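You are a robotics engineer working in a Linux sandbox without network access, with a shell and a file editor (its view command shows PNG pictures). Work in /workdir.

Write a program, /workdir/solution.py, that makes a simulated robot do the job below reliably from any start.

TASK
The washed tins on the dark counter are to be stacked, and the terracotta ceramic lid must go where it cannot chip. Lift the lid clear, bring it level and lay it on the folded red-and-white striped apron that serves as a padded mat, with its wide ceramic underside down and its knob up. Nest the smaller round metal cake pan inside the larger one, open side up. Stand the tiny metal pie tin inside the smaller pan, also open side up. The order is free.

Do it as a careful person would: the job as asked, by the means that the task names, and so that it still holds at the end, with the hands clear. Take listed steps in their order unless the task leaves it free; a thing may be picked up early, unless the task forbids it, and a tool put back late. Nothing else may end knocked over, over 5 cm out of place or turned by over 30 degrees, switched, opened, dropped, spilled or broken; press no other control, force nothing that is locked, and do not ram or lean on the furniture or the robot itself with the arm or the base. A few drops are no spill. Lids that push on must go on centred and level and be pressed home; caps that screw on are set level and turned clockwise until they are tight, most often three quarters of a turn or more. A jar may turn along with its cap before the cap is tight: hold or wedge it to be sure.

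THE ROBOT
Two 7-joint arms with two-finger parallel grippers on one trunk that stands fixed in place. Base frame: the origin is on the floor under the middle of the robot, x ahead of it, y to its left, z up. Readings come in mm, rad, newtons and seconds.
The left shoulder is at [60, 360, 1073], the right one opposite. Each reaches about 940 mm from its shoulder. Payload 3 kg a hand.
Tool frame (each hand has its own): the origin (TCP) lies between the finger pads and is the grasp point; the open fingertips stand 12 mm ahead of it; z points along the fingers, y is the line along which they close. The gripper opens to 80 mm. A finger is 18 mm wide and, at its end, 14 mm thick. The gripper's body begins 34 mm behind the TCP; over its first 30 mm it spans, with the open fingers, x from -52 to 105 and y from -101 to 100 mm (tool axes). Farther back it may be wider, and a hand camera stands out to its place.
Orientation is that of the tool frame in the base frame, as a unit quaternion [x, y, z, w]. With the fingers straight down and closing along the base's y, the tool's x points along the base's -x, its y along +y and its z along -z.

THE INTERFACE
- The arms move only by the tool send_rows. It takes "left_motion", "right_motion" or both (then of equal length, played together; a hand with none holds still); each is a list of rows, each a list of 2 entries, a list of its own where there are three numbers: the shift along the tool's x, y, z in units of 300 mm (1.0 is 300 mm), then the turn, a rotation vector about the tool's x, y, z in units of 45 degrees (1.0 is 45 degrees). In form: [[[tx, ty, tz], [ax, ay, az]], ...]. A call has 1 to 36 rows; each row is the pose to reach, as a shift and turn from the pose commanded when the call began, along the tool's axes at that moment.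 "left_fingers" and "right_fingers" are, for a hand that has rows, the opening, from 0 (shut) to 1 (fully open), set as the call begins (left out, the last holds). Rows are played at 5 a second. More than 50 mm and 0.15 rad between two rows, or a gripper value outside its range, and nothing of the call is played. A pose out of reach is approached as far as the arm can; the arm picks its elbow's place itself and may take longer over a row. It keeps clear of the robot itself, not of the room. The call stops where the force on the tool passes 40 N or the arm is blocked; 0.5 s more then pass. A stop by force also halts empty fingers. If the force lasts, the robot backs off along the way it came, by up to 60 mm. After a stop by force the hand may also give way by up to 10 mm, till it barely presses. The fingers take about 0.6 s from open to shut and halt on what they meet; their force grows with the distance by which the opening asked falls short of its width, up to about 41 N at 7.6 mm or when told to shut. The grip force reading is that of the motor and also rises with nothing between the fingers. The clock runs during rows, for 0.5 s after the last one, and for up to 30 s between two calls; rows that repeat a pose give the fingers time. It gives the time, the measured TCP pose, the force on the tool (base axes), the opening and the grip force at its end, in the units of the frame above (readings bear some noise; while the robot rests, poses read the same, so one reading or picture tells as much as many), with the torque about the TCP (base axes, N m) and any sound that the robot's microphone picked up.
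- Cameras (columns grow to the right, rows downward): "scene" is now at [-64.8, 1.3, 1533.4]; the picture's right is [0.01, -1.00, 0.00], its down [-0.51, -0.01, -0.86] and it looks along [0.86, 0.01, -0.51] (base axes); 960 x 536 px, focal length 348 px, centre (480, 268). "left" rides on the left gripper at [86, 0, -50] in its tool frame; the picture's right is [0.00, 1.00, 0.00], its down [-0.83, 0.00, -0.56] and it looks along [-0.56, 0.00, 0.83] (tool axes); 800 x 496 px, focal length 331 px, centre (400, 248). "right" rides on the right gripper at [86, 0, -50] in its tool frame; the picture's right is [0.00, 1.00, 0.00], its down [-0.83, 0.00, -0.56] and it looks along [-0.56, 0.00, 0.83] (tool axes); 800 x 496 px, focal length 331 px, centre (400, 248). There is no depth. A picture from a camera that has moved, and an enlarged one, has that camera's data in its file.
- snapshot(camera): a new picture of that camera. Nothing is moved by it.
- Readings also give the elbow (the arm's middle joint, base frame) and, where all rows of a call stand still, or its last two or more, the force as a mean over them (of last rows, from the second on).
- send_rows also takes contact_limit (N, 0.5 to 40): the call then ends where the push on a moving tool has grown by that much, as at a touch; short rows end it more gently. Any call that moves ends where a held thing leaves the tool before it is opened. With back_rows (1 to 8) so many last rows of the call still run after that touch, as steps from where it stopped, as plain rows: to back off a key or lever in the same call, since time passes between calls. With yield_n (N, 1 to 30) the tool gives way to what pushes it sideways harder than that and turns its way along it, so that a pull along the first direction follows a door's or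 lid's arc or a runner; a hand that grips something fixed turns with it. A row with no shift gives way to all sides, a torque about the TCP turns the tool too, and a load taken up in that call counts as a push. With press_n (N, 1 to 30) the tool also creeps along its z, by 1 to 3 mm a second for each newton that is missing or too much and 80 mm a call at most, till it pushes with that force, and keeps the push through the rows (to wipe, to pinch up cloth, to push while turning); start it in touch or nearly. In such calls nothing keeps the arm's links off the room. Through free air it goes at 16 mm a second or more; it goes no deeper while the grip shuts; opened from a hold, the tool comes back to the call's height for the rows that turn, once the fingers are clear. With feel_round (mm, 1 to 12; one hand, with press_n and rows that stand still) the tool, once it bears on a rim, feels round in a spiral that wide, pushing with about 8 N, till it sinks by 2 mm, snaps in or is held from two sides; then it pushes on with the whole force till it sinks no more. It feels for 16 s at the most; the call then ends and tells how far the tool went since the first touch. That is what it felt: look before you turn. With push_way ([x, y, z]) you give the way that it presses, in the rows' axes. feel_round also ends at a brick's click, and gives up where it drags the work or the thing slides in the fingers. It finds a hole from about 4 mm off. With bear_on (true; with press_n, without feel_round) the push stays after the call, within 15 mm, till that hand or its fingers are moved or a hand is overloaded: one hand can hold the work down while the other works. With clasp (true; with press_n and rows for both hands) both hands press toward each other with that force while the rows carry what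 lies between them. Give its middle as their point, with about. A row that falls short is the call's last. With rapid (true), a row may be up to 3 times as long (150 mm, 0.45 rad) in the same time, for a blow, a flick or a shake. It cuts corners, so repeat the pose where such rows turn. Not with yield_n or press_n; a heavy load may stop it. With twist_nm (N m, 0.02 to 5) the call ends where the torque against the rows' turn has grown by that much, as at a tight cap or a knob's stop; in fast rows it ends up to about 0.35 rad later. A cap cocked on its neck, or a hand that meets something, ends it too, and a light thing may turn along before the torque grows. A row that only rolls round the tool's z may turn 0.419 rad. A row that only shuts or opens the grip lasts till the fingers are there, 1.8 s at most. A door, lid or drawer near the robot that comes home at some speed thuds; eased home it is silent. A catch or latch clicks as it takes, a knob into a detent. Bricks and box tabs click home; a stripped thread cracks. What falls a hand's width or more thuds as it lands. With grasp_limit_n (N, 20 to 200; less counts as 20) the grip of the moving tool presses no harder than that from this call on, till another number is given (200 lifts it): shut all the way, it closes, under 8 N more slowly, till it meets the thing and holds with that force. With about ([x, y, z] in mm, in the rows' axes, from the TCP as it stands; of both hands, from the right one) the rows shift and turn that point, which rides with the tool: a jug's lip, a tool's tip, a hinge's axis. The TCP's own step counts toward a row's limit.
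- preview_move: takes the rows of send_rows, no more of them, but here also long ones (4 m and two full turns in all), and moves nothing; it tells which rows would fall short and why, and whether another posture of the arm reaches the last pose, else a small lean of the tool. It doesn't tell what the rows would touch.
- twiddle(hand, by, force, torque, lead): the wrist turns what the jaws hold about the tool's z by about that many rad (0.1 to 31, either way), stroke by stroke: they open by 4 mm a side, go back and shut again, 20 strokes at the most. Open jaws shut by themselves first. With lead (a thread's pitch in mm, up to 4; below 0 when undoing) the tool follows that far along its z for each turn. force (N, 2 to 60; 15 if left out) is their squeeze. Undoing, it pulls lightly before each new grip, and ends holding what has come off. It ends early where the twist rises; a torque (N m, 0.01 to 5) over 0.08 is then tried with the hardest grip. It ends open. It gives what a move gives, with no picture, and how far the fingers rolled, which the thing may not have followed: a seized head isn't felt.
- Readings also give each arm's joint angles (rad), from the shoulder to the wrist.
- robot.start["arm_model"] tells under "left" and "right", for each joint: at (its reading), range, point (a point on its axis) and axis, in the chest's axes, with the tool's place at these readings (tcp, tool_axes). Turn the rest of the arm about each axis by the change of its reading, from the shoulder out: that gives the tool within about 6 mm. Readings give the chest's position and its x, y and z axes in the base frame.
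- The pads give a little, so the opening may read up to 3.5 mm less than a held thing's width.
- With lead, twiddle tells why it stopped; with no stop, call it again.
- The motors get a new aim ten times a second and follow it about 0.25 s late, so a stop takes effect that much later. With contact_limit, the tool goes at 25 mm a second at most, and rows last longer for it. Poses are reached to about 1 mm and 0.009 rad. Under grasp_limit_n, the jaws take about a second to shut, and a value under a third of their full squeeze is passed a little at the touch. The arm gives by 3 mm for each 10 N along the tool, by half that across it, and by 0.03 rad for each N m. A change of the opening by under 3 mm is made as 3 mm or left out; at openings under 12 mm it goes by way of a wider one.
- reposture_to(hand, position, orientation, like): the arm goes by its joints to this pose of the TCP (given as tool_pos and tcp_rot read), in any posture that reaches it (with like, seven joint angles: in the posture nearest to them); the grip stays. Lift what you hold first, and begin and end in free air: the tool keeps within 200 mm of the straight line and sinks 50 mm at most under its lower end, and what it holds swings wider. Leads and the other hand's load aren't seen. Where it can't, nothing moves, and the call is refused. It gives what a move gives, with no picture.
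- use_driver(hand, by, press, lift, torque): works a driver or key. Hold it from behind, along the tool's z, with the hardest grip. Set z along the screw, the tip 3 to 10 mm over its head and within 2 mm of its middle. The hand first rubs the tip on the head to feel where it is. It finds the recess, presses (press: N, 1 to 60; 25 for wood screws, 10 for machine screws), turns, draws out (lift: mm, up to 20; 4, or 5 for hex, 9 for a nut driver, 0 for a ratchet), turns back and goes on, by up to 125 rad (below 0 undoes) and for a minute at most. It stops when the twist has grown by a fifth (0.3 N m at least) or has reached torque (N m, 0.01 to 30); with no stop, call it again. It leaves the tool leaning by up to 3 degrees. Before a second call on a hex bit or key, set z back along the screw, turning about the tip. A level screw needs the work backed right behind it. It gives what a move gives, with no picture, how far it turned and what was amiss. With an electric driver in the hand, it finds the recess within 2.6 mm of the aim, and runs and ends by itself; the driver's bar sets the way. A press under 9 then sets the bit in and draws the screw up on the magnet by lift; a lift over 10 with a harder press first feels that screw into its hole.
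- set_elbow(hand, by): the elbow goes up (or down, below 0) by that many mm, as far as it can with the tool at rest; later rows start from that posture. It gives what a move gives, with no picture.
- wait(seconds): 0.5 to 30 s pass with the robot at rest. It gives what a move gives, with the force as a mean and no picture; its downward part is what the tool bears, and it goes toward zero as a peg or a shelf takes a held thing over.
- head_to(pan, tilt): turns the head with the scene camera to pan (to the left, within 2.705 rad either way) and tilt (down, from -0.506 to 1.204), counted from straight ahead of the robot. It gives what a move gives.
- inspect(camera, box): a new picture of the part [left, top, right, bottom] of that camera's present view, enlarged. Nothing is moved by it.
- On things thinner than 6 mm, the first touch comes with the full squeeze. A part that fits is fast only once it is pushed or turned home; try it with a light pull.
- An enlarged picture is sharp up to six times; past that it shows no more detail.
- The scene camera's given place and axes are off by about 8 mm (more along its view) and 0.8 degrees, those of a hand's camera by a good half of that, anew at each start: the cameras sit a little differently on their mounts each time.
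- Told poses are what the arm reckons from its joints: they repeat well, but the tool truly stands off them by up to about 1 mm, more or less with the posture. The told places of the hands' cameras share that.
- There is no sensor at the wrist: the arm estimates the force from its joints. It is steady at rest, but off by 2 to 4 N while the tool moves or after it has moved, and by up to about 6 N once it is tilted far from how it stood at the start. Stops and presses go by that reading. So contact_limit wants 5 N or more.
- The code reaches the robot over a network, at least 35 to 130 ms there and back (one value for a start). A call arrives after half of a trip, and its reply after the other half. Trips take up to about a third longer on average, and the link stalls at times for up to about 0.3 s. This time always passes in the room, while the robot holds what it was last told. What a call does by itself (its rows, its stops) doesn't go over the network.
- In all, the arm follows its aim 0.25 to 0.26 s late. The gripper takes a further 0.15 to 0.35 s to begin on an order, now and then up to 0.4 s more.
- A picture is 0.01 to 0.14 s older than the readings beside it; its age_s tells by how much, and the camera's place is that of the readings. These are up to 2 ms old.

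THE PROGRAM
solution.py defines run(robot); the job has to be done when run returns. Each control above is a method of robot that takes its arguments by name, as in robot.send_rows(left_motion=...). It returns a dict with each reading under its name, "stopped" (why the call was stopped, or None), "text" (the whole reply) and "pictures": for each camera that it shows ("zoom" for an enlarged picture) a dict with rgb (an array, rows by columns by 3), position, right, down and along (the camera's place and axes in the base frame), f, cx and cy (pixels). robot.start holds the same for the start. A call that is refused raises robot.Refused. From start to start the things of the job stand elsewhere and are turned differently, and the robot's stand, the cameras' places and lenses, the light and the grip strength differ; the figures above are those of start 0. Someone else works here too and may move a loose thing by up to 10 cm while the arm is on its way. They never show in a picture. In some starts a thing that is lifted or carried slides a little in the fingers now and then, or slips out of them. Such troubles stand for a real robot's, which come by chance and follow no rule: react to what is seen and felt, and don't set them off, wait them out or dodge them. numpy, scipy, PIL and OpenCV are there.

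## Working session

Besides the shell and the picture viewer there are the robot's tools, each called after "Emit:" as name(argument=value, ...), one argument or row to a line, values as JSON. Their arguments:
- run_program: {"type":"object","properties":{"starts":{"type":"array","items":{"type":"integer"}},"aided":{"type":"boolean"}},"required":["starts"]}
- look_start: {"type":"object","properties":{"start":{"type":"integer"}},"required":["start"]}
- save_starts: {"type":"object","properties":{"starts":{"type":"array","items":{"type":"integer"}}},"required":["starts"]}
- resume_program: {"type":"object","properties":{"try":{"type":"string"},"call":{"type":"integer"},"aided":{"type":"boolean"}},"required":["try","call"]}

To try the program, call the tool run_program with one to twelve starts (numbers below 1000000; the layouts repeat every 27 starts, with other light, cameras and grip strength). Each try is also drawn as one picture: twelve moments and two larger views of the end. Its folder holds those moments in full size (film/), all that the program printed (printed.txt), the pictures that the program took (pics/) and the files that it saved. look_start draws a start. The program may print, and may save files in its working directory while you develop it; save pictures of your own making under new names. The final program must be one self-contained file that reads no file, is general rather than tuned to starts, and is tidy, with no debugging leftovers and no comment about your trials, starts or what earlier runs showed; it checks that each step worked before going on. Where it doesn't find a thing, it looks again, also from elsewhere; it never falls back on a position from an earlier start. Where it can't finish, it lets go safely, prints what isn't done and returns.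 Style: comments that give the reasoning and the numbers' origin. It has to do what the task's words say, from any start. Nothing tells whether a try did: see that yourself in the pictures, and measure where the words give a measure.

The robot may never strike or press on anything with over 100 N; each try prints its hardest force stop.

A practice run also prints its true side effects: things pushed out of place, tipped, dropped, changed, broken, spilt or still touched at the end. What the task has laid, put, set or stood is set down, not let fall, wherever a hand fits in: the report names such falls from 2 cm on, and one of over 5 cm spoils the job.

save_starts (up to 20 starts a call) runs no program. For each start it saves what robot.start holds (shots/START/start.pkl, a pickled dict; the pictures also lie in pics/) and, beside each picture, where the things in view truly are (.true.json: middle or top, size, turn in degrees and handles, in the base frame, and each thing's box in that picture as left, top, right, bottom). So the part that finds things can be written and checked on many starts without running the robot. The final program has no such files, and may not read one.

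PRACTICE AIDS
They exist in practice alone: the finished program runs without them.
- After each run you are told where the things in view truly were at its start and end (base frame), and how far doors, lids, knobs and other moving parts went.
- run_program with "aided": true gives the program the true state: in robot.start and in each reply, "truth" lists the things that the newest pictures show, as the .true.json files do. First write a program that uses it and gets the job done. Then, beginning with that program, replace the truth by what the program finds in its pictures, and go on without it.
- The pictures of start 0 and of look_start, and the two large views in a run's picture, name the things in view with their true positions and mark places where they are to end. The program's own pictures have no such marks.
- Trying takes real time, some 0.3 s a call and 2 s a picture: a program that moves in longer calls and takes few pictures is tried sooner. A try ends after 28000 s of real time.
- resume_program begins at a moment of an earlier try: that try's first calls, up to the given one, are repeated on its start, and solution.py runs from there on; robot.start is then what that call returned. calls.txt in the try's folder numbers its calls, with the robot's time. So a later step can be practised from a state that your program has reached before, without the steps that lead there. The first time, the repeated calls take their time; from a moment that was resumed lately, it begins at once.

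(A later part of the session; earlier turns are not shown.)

```bash
cd /workdir && ls runs runs/007_start29 runs/007_start29/film | head -80; grep -v "rows . [0-9]* {} " runs/007_start29/dev.txt | cut -c1-200 | head -150
```

```text
runs:
003_start0
004_start0
005_start0
006_start0
006_start13
006_start14
006_start20
006_start24
006_start29
006_start38
006_start4
007_start0
007_start29

runs/007_start29:
calls.txt
dev.txt
film
film.png
log.pkl
pics
printed.txt
solution.py

runs/007_start29/film:
00_0s.png
01_19s.png
02_37s.png
03_59s.png
04_79s.png
05_101s.png
06_115s.png
07_149s.png
08_181s.png
09_223s.png
10_264s.png
11_299s.png
[22] calibrate 95s [array([-1.1,  3.9, -6. , -7.8, -1.6,  2.5]), array([-2. , -9.9, -8.6,  1.7,  7.9, -6.9])]
[24] survey 6s wall 1013.5 end -479.0 tub [680.6 386.6 902. ] apron Mat(foot=array([ 878.5, -369. ,  925. ]), yaw=15)
     lid [ 644.  -101.6  965.2] tilt 3.6 err [-0.7 -0.6 -0.9] true tilt 3
     large pan [ 639.  -101.6  904.2] tilt 0.3 err [-1.  -0.7 -0.8] true tilt 0
     small pan [655.4 120.  904.6] tilt 0.5 err [-0.8 -1.  -0.4] true tilt 0
     pie tin [816.3 -18.7 904.9] tilt 0.7 err [-0.8 -0.8 -0.6] true tilt 0
[24] plan lid ('right', [0.46, 0.45, -0.77], array([ 878.5, -369. ,  925. ]), -59, 17)
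[26]    fit lid (8, 2, 0.02) [ 643.9 -101.6  964.5] 3.9 share 0.99 extent 0.71
[27]   rows r 10 {'contact_limit': 6} [640.9, -102.1, 1046.8] F [-0.1, 0.9, -0.1] w 80.0  []
[28]    fit lid (8, 2, 0.02) [ 643.8 -102.   964.6] 3.8 share 1.00 extent 0.55
[29]   rows r 8 {'contact_limit': 6} [641.0, -102.3, 1012.1] F [-0.2, -0.6, -0.3] w 80.0  []
[29] reach_for 16s lid [ 643.8 -102.   964.6] tilt 3.8 err [-0.9 -1.3 -1.5] true tilt 3
[30]   rows r 6 {'right_fingers': 0.0, 'grasp_limit_n': 200} [641.0, -102.3, 1012.2] F [-0.6, -0.1, 0.0] w 33.1  []
[33]    fit lid (4, 4, 0.06) [ 644.2 -102.7  985.8] 3.7 share 0.97 extent 1.27
[33]    fit lid (12, 12, 0.25) [ 644.3 -102.6  985.8] 3.6 share 0.97 extent 1.27
[33] see_held 0s lid [ 644.2 -102.7  985.8] tilt 3.7 err [-0.3 -2.6 -2.2] true tilt 3
[33] see_goal 0s [ 878.5 -363.   925. ]
[36]    fit lid (4, 4, 0.06) [ 880.1 -364.3  986.2] 3.0 share 0.93 extent 1.22
[36]    fit lid (12, 12, 0.25) [ 880.2 -364.3  986.2] 3.1 share 0.94 extent 1.23
[36] see_held 0s lid [ 880.1 -364.3  986.2] tilt 3.0 err [ 0.5 -1.7 -1.8] true tilt 2
[36] see_goal 0s [ 881.5 -369.   925. ]
[38]   rows r 11 {'contact_limit': 6} [879.4, -365.7, 985.1] F [0.7, 1.9, -2.9] w 33.1  []
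[39]   rows r 10 {'contact_limit': 6} [879.2, -365.9, 971.8] F [1.5, 0.7, -2.5] w 33.1 stopped in row 8 (right hand): the force on the tool changed by as much as was asked; the commanded pose now l []
[40]   rows r 5 {'contact_limit': 6} [878.8, -366.3, 971.4] F [1.4, 1.2, -2.5] w 33.1 stopped in row 4 (right hand): the force on the tool changed by as much as was asked; the commanded pose now l []
[42]    fit lid (4, 4, 0.06) [ 880.3 -368.3  923.2] 2.1 share 0.95 extent 1.27
[42]    fit lid (12, 12, 0.25) [ 880.3 -368.2  923.2] 2.0 share 0.95 extent 1.27
[42] see_held 0s lid [ 880.3 -368.3  923.2] tilt 2.1 err [-0.2 -2.1 -2.8] true tilt 0
[42] lower 21s True
[43]   rows r 6 {'right_fingers': 1.0, 'grasp_limit_n': 200} [878.8, -365.7, 970.4] F [-0.1, 0.5, -1.7] w 80.0  []
[44]   rows r 7 {'contact_limit': 6} [859.0, -359.5, 992.9] F [0.8, -0.4, -2.6] w 80.0  []
[45] move 78s lid
[48] survey 8s wall 1013.5 end -479.0 tub [680.3 386.9 902.1] apron Mat(foot=array([ 878.5, -369. ,  925. ]), yaw=15)
     lid [ 879.2 -368.   924.5] tilt 1.1 err [-1.5 -1.4 -0.6] true tilt 0
     large pan [ 639.4 -101.7  904.5] tilt 0.4 err [-0.8 -0.8 -0.5] true tilt 0
     small pan [655.3 120.1 904.4] tilt 0.4 err [-0.9 -0.9 -0.6] true tilt 0
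     pie tin [816.4 -18.8 904.5] tilt 0.9 err [-0.8 -0.8 -1. ] true tilt 0
[48] plan small pan ('left', [0.15, -0.06, -0.99], array([ 639.4, -101.7,  908.5]), -8, 20)
[50]   rows l 6 {'left_fingers': 0.45} [584.0, 147.7, 1022.2] F [-0.2, 0.6, 0.3] w 35.8  []
[51]    fit small pan (8, 2, 0.02) [655.9 119.3 904.4] 0.3 share 0.91 extent 0.84
[52]   rows l 10 {'contact_limit': 6} [585.0, 147.6, 981.9] F [-0.1, 0.7, 0.9] w 35.8  []
[53]    fit small pan (8, 2, 0.02) [655.9 119.2 904.3] 0.2 share 0.96 extent 0.71
[54]   rows l 8 {'contact_limit': 6} [584.9, 148.2, 947.9] F [-0.5, 0.4, 0.5] w 35.8  []
[54] reach_for 21s small pan [655.9 119.2 904.3] tilt 0.2 err [-0.2 -1.8 -0.7] true tilt 0
[55]   rows l 6 {'left_fingers': 0.0, 'grasp_limit_n': 200} [585.8, 148.2, 946.8] F [-0.3, 0.4, 1.0] w 2.9  []
[58]    fit small pan (4, 4, 0.06) [649.8 114.6 991.1] 1.3 share 0.97 extent 0.95
[58]    fit small pan (12, 12, 0.25) [650.7 109.1 991.2] 1.6 share 0.97 extent 0.92
[58] see_held 0s small pan [649.8 114.6 991.1] tilt 1.3 err [-1.3  3.1 -0.9] true tilt 2
[58] see_goal 0s [ 644.7 -103.8  908.5]
[61]    fit small pan (4, 4, 0.06) [ 644.1 -108.4  987.2] 2.4 share 1.00 extent 1.02
[61]    fit small pan (12, 12, 0.25) [ 644.1 -108.6  987.2] 2.5 share 1.00 extent 1.03
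[61] see_held 0s small pan [ 644.1 -108.4  987.2] tilt 2.4 err [-1.1 -1.4  0.2] true tilt 3
[61] see_goal 0s [ 643.7 -106.1  908.5]
[63]   rows l 15 {'contact_limit': 6} [585.5, -60.2, 961.2] F [0.5, -0.4, -0.2] w 2.9  []
[64]   rows l 10 {'contact_limit': 6} [585.7, -60.2, 950.3] F [0.5, 0.3, 0.9] w 2.9 stopped in row 7 (left hand): the force on the tool changed by as much as was asked; the commanded pose now li []
[65]   rows l 6 {'contact_limit': 6} [585.6, -60.1, 950.3] F [0.6, 0.4, 1.0] w 2.9 stopped in row 3 (left hand): the force on the tool changed by as much as was asked; the commanded pose now li []
[67]    fit small pan (4, 4, 0.06) [ 643.8 -106.2  909. ] 0.7 share 1.00 extent 1.03
[67]    fit small pan (12, 12, 0.25) [ 643.8 -106.2  909. ] 0.7 share 0.99 extent 1.02
[67] see_held 0s small pan [ 643.8 -106.2  909. ] tilt 0.7 err [-1.5 -1.3  0. ] true tilt 0
[67] lower 24s True
[68]   rows l 6 {'left_fingers': 0.1875, 'grasp_limit_n': 200} [585.7, -60.2, 950.6] F [0.7, -0.6, 2.0] w 14.7  []
[69]   rows l 8 {'contact_limit': 6} [582.2, -58.4, 980.0] F [0.7, 0.4, 0.5] w 14.7  []
[70] move 84s small pan
[72]   rows l 6 {'left_fingers': 1.0} [570.0, 177.4, 1295.5] F [-0.8, -0.6, -0.7] w 80.0  []
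[74] survey 15s wall 1013.5 end -479.0 tub [680.3 386.9 902.3] apron Mat(foot=array([ 878.5, -369. ,  925. ]), yaw=15)
     lid [ 879.2 -367.9  924.6] tilt 1.0 err [-1.5 -1.2 -0.4] true tilt 0
     large pan [636.  -99.  904.5] tilt 0.4 err [-1.2 -0.2 -0.5] true tilt 0
     small pan [ 643.2 -104.2  908.4] tilt 1.0 err [-1.3 -0.3 -0.6] true tilt 0
     pie tin [816.3 -18.9 904.5] tilt 0.9 err [-0.9 -1.  -1. ] true tilt 0
[74] plan pie tin None
[74] plan pie tin ('right', [0.37, -0.04, -0.93], array([658.5, 111. , 905. ]), 49, 15)
[76]    fit pie tin (8, 2, 0.02) [816.4 -18.3 904. ] 0.4 share 1.00 extent 1.00
[77]   rows r 10 {'contact_limit': 6} [816.3, -18.2, 964.5] F [0.3, 0.2, -1.7] w 80.0  []
[78]    fit pie tin (8, 2, 0.02) [816.  -18.4 904. ] 0.2 share 1.00 extent 1.00
[79]   rows r 8 {'contact_limit': 6} [816.5, -18.7, 930.0] F [-0.3, 0.6, -1.3] w 80.0  []
[79] reach_for 31s pie tin [816.  -18.4 904. ] tilt 0.2 err [-0.9 -0.4 -1.5] true tilt 0
[80]   rows r 6 {'right_fingers': 0.0, 'grasp_limit_n': 20} [816.4, -18.5, 930.0] F [0.2, -0.1, -1.0] w 65.8  []
[83]    fit pie tin (4, 4, 0.06) [815.4 -18.5 924.2] 0.7 share 0.95 extent 0.62
[83]    fit pie tin (12, 12, 0.25) [815.2 -18.5 924. ] 0.9 share 0.95 extent 0.62
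[83] see_held 0s pie tin [815.4 -18.5 924.2] tilt 0.7 err [-1.5 -0.4 -1.3] true tilt 0
[83] see_goal 0s [658.5 111.  905. ]
[86]    fit pie tin (4, 4, 0.06) [659.  109.5 927.1] 4.1 share 0.94 extent 0.71
[86]    fit pie tin (12, 12, 0.25) [658.9 109.1 927. ] 5.1 share 0.96 extent 0.71
[86] see_held 0s pie tin [659.  109.5 927.1] tilt 4.1 err [-1.  -2.7 -0.5] true tilt 1
[86] see_goal 0s [658.5 111.  905. ]
[87]   rows r 14 {'contact_limit': 6} [659.3, 111.5, 1014.7] F [-0.6, -0.9, -3.2] w 65.8  []
[88]   rows r 23 {'contact_limit': 6} [718.2, 62.9, 1015.1] F [-1.4, 1.0, -1.2] w 65.8  []
[89]   rows r 23 {'contact_limit': 6} [776.2, 14.4, 1014.5] F [-1.0, 0.7, -2.0] w 65.8  []
[90]   rows r 16 {'contact_limit': 6} [816.8, -18.8, 1014.5] F [0.0, -0.9, -2.3] w 65.8  []
[91]   rows r 23 {'contact_limit': 6} [817.3, -18.7, 949.5] F [0.2, 0.4, -0.2] w 65.8  []
[92]   rows r 11 {'contact_limit': 6} [816.5, -18.7, 930.1] F [-0.7, 0.7, -2.0] w 65.8 stopped in row 10 (right hand): the force on the tool changed by as much as was asked; the commanded pose now  []
[93]   rows r 5 {'contact_limit': 6} [816.6, -18.8, 929.9] F [0.1, 0.3, -2.1] w 65.8 stopped in row 4 (right hand): the force on the tool changed by as much as was asked; the commanded pose now l []
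[94]   rows r 6 {'right_fingers': 1.0, 'grasp_limit_n': 200} [816.6, -18.7, 929.9] F [-0.1, 0.5, -2.0] w 79.8  []
[95]   rows r 8 {'contact_limit': 6} [805.3, -17.9, 957.4] F [0.4, -0.1, -3.6] w 79.8  []
[96] move RAISED Setback('no clear way for the right arm')
[99] survey 10s wall 1013.5 end -479.0 tub [680.5 386.8 902.3] apron Mat(foot=array([ 878.5, -369. ,  925. ]), yaw=15)
     lid [ 879.3 -368.   924.3] tilt 1.1 err [-1.4 -1.4 -0.7] true tilt 0
     large pan [636.1 -99.1 904.4] tilt 0.3 err [-1.  -0.2 -0.6] true tilt 0
     small pan [ 643.3 -104.1  908.3] tilt 1.0 err [-1.2 -0.2 -0.7] true tilt 0
     pie tin [816.4 -19.5 904.6] tilt 0.6 err [-0.8 -1.5 -0.9] true tilt 0
[99] plan pie tin None
[99] plan pie tin ('right', [0.37, -0.04, -0.93], array([658.5, 111. , 905. ]), 49, 15)
[101]    fit pie tin (8, 2, 0.02) [816.2 -18.7 904.1] 0.3 share 1.00 extent 1.00
[102]   rows r 10 {'contact_limit': 6} [816.4, -19.3, 964.8] F [-0.1, 1.2, -0.3] w 79.8  []
[103]    fit pie tin (8, 2, 0.02) [805.1 -10.4 904.9] 0.2 share 0.23 extent 0.23
[104]   rows r 10 {'contact_limit': 6} [816.2, -19.2, 1005.1] F [0.5, -0.3, -2.5] w 79.8  []
[104] reach_for RAISED Setback('the pie tin is no longer where it was')
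[104] move RAISED Setback('the pie tin is no longer where it was')
[108] survey 16s wall 1015.0 end -479.0 tub [680.4 386.8 902.2] apron Mat(foot=array([ 877., -369.,  925.]), yaw=15)
     lid [ 879.5 -368.   924.3] tilt 1.1 err [-1.3 -1.5 -0.7] true tilt 0
     large pan [636.3 -99.  904.5] tilt 0.4 err [-0.9 -0.2 -0.5] true tilt 0
     small pan [ 643.3 -104.1  908.4] tilt 0.8 err [-1.1 -0.2 -0.6] true tilt 0
     pie tin [769.4  -0.6 904.7] tilt 0.5 err [-0.7 -0.7 -0.8] true tilt 0
[108] plan pie tin None
[108] plan pie tin ('left', [-0.18, -0.59, -0.79], array([620., 111., 905.]), -32, 12)
[112]    fit pie tin (8, 2, 0.02) [769.8   0.1 903.6] 0.3 share 1.00 extent 1.00
[113]   rows l 10 {'contact_limit': 6} [769.5, -0.1, 960.3] F [1.2, 0.3, 2.3] w 80.0  []
[114]    fit pie tin (8, 2, 0.02) [770.    0.3 903.8] 0.2 share 1.00 extent 1.00
[115]   rows l 8 {'contact_limit': 6} [770.2, -0.2, 925.3] F [2.3, -0.7, 0.8] w 80.0  []
[115] reach_for 61s pie tin [770.    0.3 903.8] tilt 0.2 err [-0.   0.3 -1.7] true tilt 0
[116]   rows l 6 {'left_fingers': 0.0, 'grasp_limit_n': 20} [770.1, -0.2, 925.4] F [2.6, -0.8, 1.1] w 66.9  []
[119]    fit pie tin (4, 4, 0.06) [770.4   1.2 924.3] 1.6 share 1.00 extent 1.33
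[119]    fit pie tin (12, 12, 0.25) [770.4   1.2 924.2] 1.8 share 1.00 extent 1.32
[119] see_held 0s pie tin [770.4   1.2 924.3] tilt 1.6 err [ 0.1  1.  -2.3] true tilt 0
[119] see_goal 0s [620. 111. 905.]
[122]    fit pie tin (4, 4, 0.06) [620.4 111.4 924.2] 0.3 share 0.98 extent 1.25
[122]    fit pie tin (12, 12, 0.25) [620.4 111.4 924.2] 0.4 share 0.98 extent 1.25
[122] see_held 0s pie tin [620.4 111.4 924.2] tilt 0.3 err [ 0.3  0.4 -1.3] true tilt 1
[122] see_goal 0s [620. 111. 905.]
[124]   rows l 3 {'contact_limit': 6} [619.7, 110.1, 939.2] F [1.1, 0.4, 1.8] w 66.9  []
[125]   rows l 10 {'contact_limit': 6} [619.4, 110.4, 925.8] F [0.5, 0.1, 2.1] w 66.9 stopped in row 8 (left hand): the force on the tool changed by as much as was asked; the commanded pose now li []
[126]   rows l 5 {'contact_limit': 6} [619.5, 110.3, 925.8] F [1.0, -0.2, 1.8] w 66.9 stopped in row 2 (left hand): the force on the tool changed by as much as was asked; the commanded pose now li []
[128]    fit pie tin (4, 4, 0.06) [619.5 110.9 903.9] 0.9 share 0.97 extent 1.22
[128]    fit pie tin (12, 12, 0.25) [619.5 110.9 903.9] 0.8 share 0.97 extent 1.22
[128] see_held 0s pie tin [619.5 110.9 903.9] tilt 0.9 err [ 0.4  0.8 -1.6] true tilt 1
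[128] lower 16s True
[129]   rows l 6 {'left_fingers': 1.0, 'grasp_limit_n': 200} [619.5, 110.3, 925.8] F [1.0, -0.1, 1.3] w 79.8  []
[130]   rows l 7 {'contact_limit': 6} [634.1, 122.8, 948.7] F [0.9, 0.6, 0.7] w 79.8  []
[131] move 127s pie tin
[136] survey 31s wall 1013.5 end -480.5 tub [680.6 386.8 902.1] apron Mat(foot=array([ 878.5, -367.5,  925. ]), yaw=15)
     lid [ 879.6 -367.9  924.2] tilt 1.0 err [-1.3 -1.4 -0.8] true tilt 0
     large pan [636.3 -98.9 904.5] tilt 0.4 err [-0.9 -0.1 -0.5] true tilt 0
     small pan [ 643.4 -103.9  908.4] tilt 1.1 err [-1.1  0.  -0.6] true tilt 0
     pie tin [618.4 109.4 905.2] tilt 0.6 err [-0.7 -0.6 -0.3] true tilt 0
[136] plan pie tin ('left', [0.0, 0.0, -1.0], array([ 643.4, -103.9,  912.4]), -7, 16)
[138]    fit pie tin (8, 2, 0.02) [618.1 109.2 904.3] 0.1 share 1.00 extent 1.00
[139]   rows l 10 {'contact_limit': 6} [618.3, 109.1, 965.5] F [0.4, -0.7, 0.9] w 79.8  []
[140]    fit pie tin (8, 2, 0.02) [617.6 109.3 904.4] 0.4 share 1.00 extent 1.00
[141]   rows l 9 {'contact_limit': 6} [618.2, 108.6, 929.8] F [0.0, 1.2, 1.0] w 79.8  []
[141] reach_for 24s pie tin [617.6 109.3 904.4] tilt 0.4 err [-1.3 -0.8 -1.1] true tilt 0
[142]   rows l 6 {'left_fingers': 0.0, 'grasp_limit_n': 20} [618.1, 108.7, 929.8] F [0.1, 1.2, 1.1] w 61.6  []
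```

View /workdir/runs/007_start29/film.png

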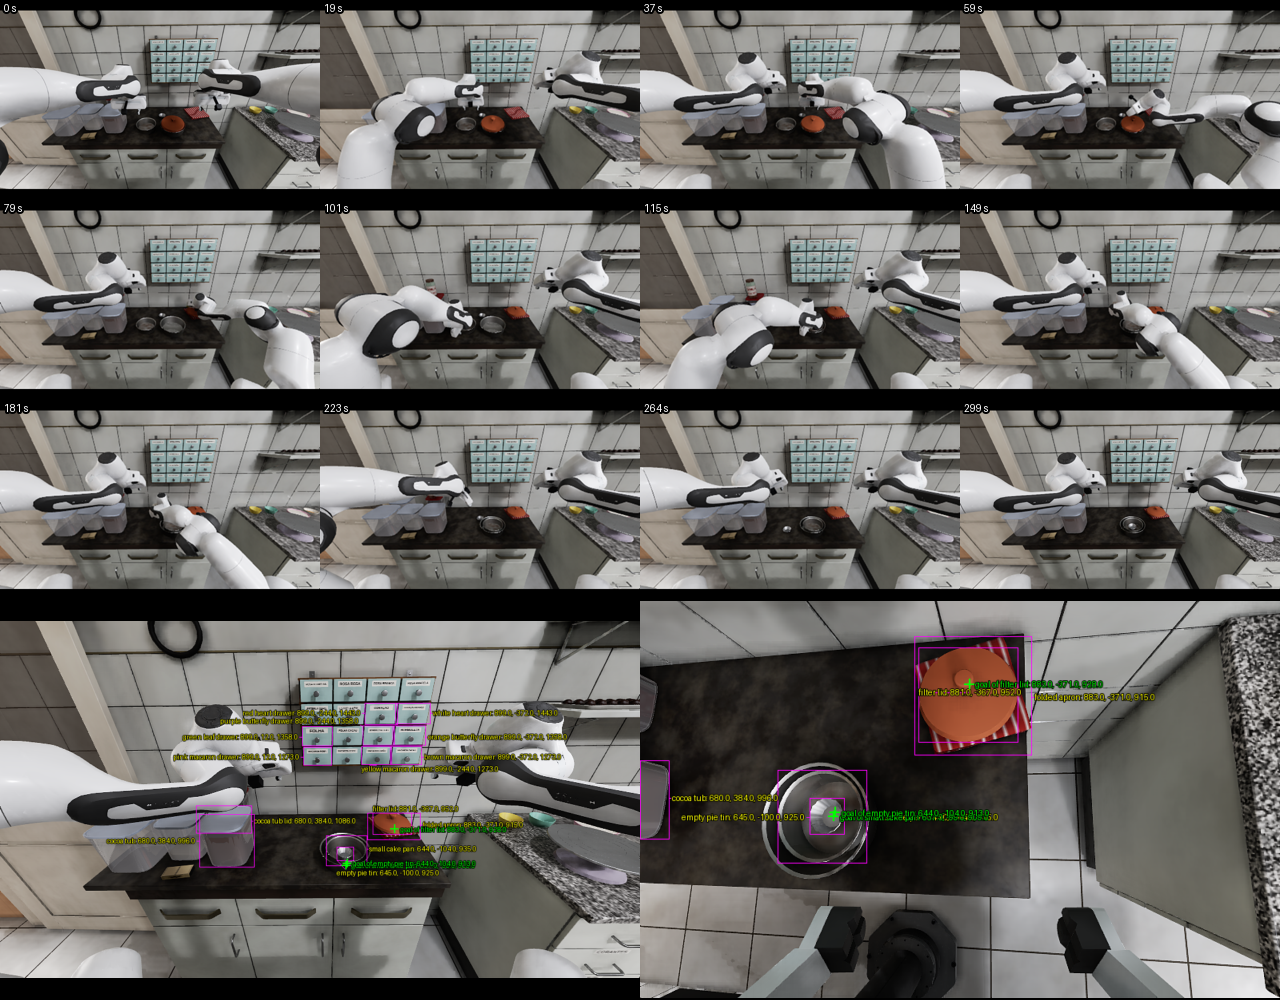

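```bash
cd /workdir && grep -v "rows . [0-9]* {} " runs/007_start29/dev.txt | cut -c1-200 | tail -n +150; cat runs/007_start29/printed.txt; ls runs/007_start29/pics | tail -30; grep -v "rows . [0-9]* {} " runs/007_start0/dev.txt | cut -c1-200 | grep -n "w 6\|fingers': 0.0"
```

```text
[142]   rows l 6 {'left_fingers': 0.0, 'grasp_limit_n': 20} [618.1, 108.7, 929.8] F [0.1, 1.2, 1.1] w 61.6  []
[145]    fit pie tin (4, 4, 0.06) [618.  107.5 988.8] 0.1 share 1.00 extent 1.08
[145]    fit pie tin (12, 12, 0.25) [618.1 107.4 988.8] 0.1 share 0.99 extent 1.06
[145] see_held 0s pie tin [618.  107.5 988.8] tilt 0.1 err [ 0.1 -1.4  0.3] true tilt 0
[145] see_goal 0s [ 643.3 -105.1  912.4]
[148]    fit pie tin (4, 4, 0.06) [ 642.1 -103.6  986.9] 0.5 share 0.87 extent 0.96
[148]    fit pie tin (12, 12, 0.25) [ 642.  -103.4  986.8] 0.6 share 0.87 extent 0.96
[148] see_held 0s pie tin [ 642.1 -103.6  986.9] tilt 0.5 err [-1.8 -0.6 -0.6] true tilt 0
[148] see_goal 0s [ 643.5 -100.1  912.4]
[150]   rows l 14 {'contact_limit': 6} [645.3, -100.8, 950.3] F [-0.1, -0.1, 1.3] w 61.6  []
[151]   rows l 11 {'contact_limit': 6} [644.2, -100.1, 938.1] F [-0.4, 0.7, 1.2] w 61.6 stopped in row 8 (left hand): the force on the tool changed by as much as was asked; the commanded pose now li [
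[152]   rows l 6 {'contact_limit': 6} [644.3, -100.2, 938.1] F [0.1, 0.5, 1.0] w 61.6 stopped in row 4 (left hand): the force on the tool changed by as much as was asked; the commanded pose now li []
[154]    fit pie tin (4, 4, 0.06) [ 643.7 -100.7  913.1] 0.3 share 0.98 extent 0.98
[154]    fit pie tin (12, 12, 0.25) [ 643.6 -100.7  913. ] 0.3 share 0.98 extent 0.98
[154] see_held 0s pie tin [ 643.7 -100.7  913.1] tilt 0.3 err [-1.3 -0.8 -0.4] true tilt 0
[154] lower 26s True
[155]   rows l 6 {'left_fingers': 1.0, 'grasp_limit_n': 200} [644.3, -100.2, 938.1] F [0.0, 0.5, 0.8] w 79.5  []
[156]   rows l 8 {'contact_limit': 6} [644.4, -100.0, 967.9] F [0.3, 0.8, 0.2] w 79.5  []
[157] move 94s pie tin
[160] survey 10s wall 1013.5 end -480.5 tub [680.1 387.  902.2] apron Mat(foot=array([ 878.5, -370.5,  925. ]), yaw=15)
     lid [ 879.2 -368.   924.5] tilt 1.1 err [-1.5 -1.5 -0.5] true tilt 0
     large pan [636.2 -99.2 904.6] tilt 0.4 err [-0.9 -0.3 -0.4] true tilt 0
     small pan [ 643.3 -104.   908.6] tilt 0.9 err [-1.1 -0.1 -0.4] true tilt 0
     pie tin [ 644.2 -101.   913.4] tilt 1.0 err [-0.8 -1.2 -0.1] true tilt 0
Setback: no clear way for the right arm
Setback: the pie tin is no longer where it was
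Done: the lid lies on the apron, and the pans and the tin are nested.
149_right.json
149_right.png
155_left.json
155_left.png
156_right.json
156_right.png
164_left.json
164_left.png
165_right.json
165_right.png
167_left.json
167_left.png
169_left.json
169_left.png
174_left.json
174_left.png
175_right.json
175_right.png
177_left.json
177_left.png
178_right.json
178_right.png
183_left.json
183_left.png
184_right.json
184_right.png
190_left.json
190_left.png
191_right.json
191_right.png
13:[30]   rows r 6 {'right_fingers': 0.0, 'grasp_limit_n': 200} [610.0, -119.5, 1010.4] F [0.0, 1.4, 2.6] w 33.3  []
44:[55]   rows l 6 {'left_fingers': 0.0, 'grasp_limit_n': 200} [509.8, 127.8, 946.8] F [-0.1, 0.5, -0.3] w 2.9  []
79:[83]   rows l 6 {'left_fingers': 0.0, 'grasp_limit_n': 20} [769.8, 67.8, 930.2] F [0.5, -1.2, 0.3] w 66.8  []
88:[91]   rows l 14 {'contact_limit': 6} [608.5, -119.9, 949.8] F [0.2, -1.1, 1.4] w 66.8  []
89:[92]   rows l 10 {'contact_limit': 6} [609.1, -120.9, 938.1] F [0.2, -1.5, 0.5] w 66.8 stopped in row 8 (left hand): the force on the tool changed by as much as was asked; the commanded pose now li []
90:[93]   rows l 6 {'contact_limit': 6} [608.9, -120.7, 937.9] F [-0.1, -1.1, 0.5] w 66.8 stopped in row 4 (left hand): the force on the tool changed by as much as was asked; the commanded pose now li []
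```

```bash
cd /workdir && cat runs/007_start29/calls.txt | sed -n '136,160p' | cut -c1-140; python3 -c "
from PIL import Image
import glob
fs=['169_left','174_left','177_left','183_left']
ims=[Image.open(f'runs/007_start29/pics/{f}.png').crop((250,200,550,496)).resize((600,592),Image.LANCZOS) for f in fs]
m=Image.new('RGB',(1200,1184))
for i,im in enumerate(ims): m.paste(im,((i%2)*600,(i//2)*592))
m.save('tmp_m.png')
"
```

```text
136 265.4 s snapshot
137 269.8 s send_rows
138 269.8 s snapshot
139 272.4 s send_rows
140 272.4 s snapshot
141 274.8 s send_rows
142 277.4 s send_rows
143 279.1 s send_rows
144 279.1 s snapshot
145 279.2 s snapshot
146 282.3 s send_rows
147 282.4 s snapshot
148 282.4 s snapshot
149 283.6 s send_rows
150 286.9 s send_rows
151 289.1 s send_rows
152 290.3 s send_rows
153 290.4 s snapshot
154 290.4 s snapshot
155 292.6 s send_rows
156 294.8 s send_rows
157 296.1 s send_rows
158 299.2 s send_rows
159 299.3 s snapshot
160 299.3 s snapshot
```

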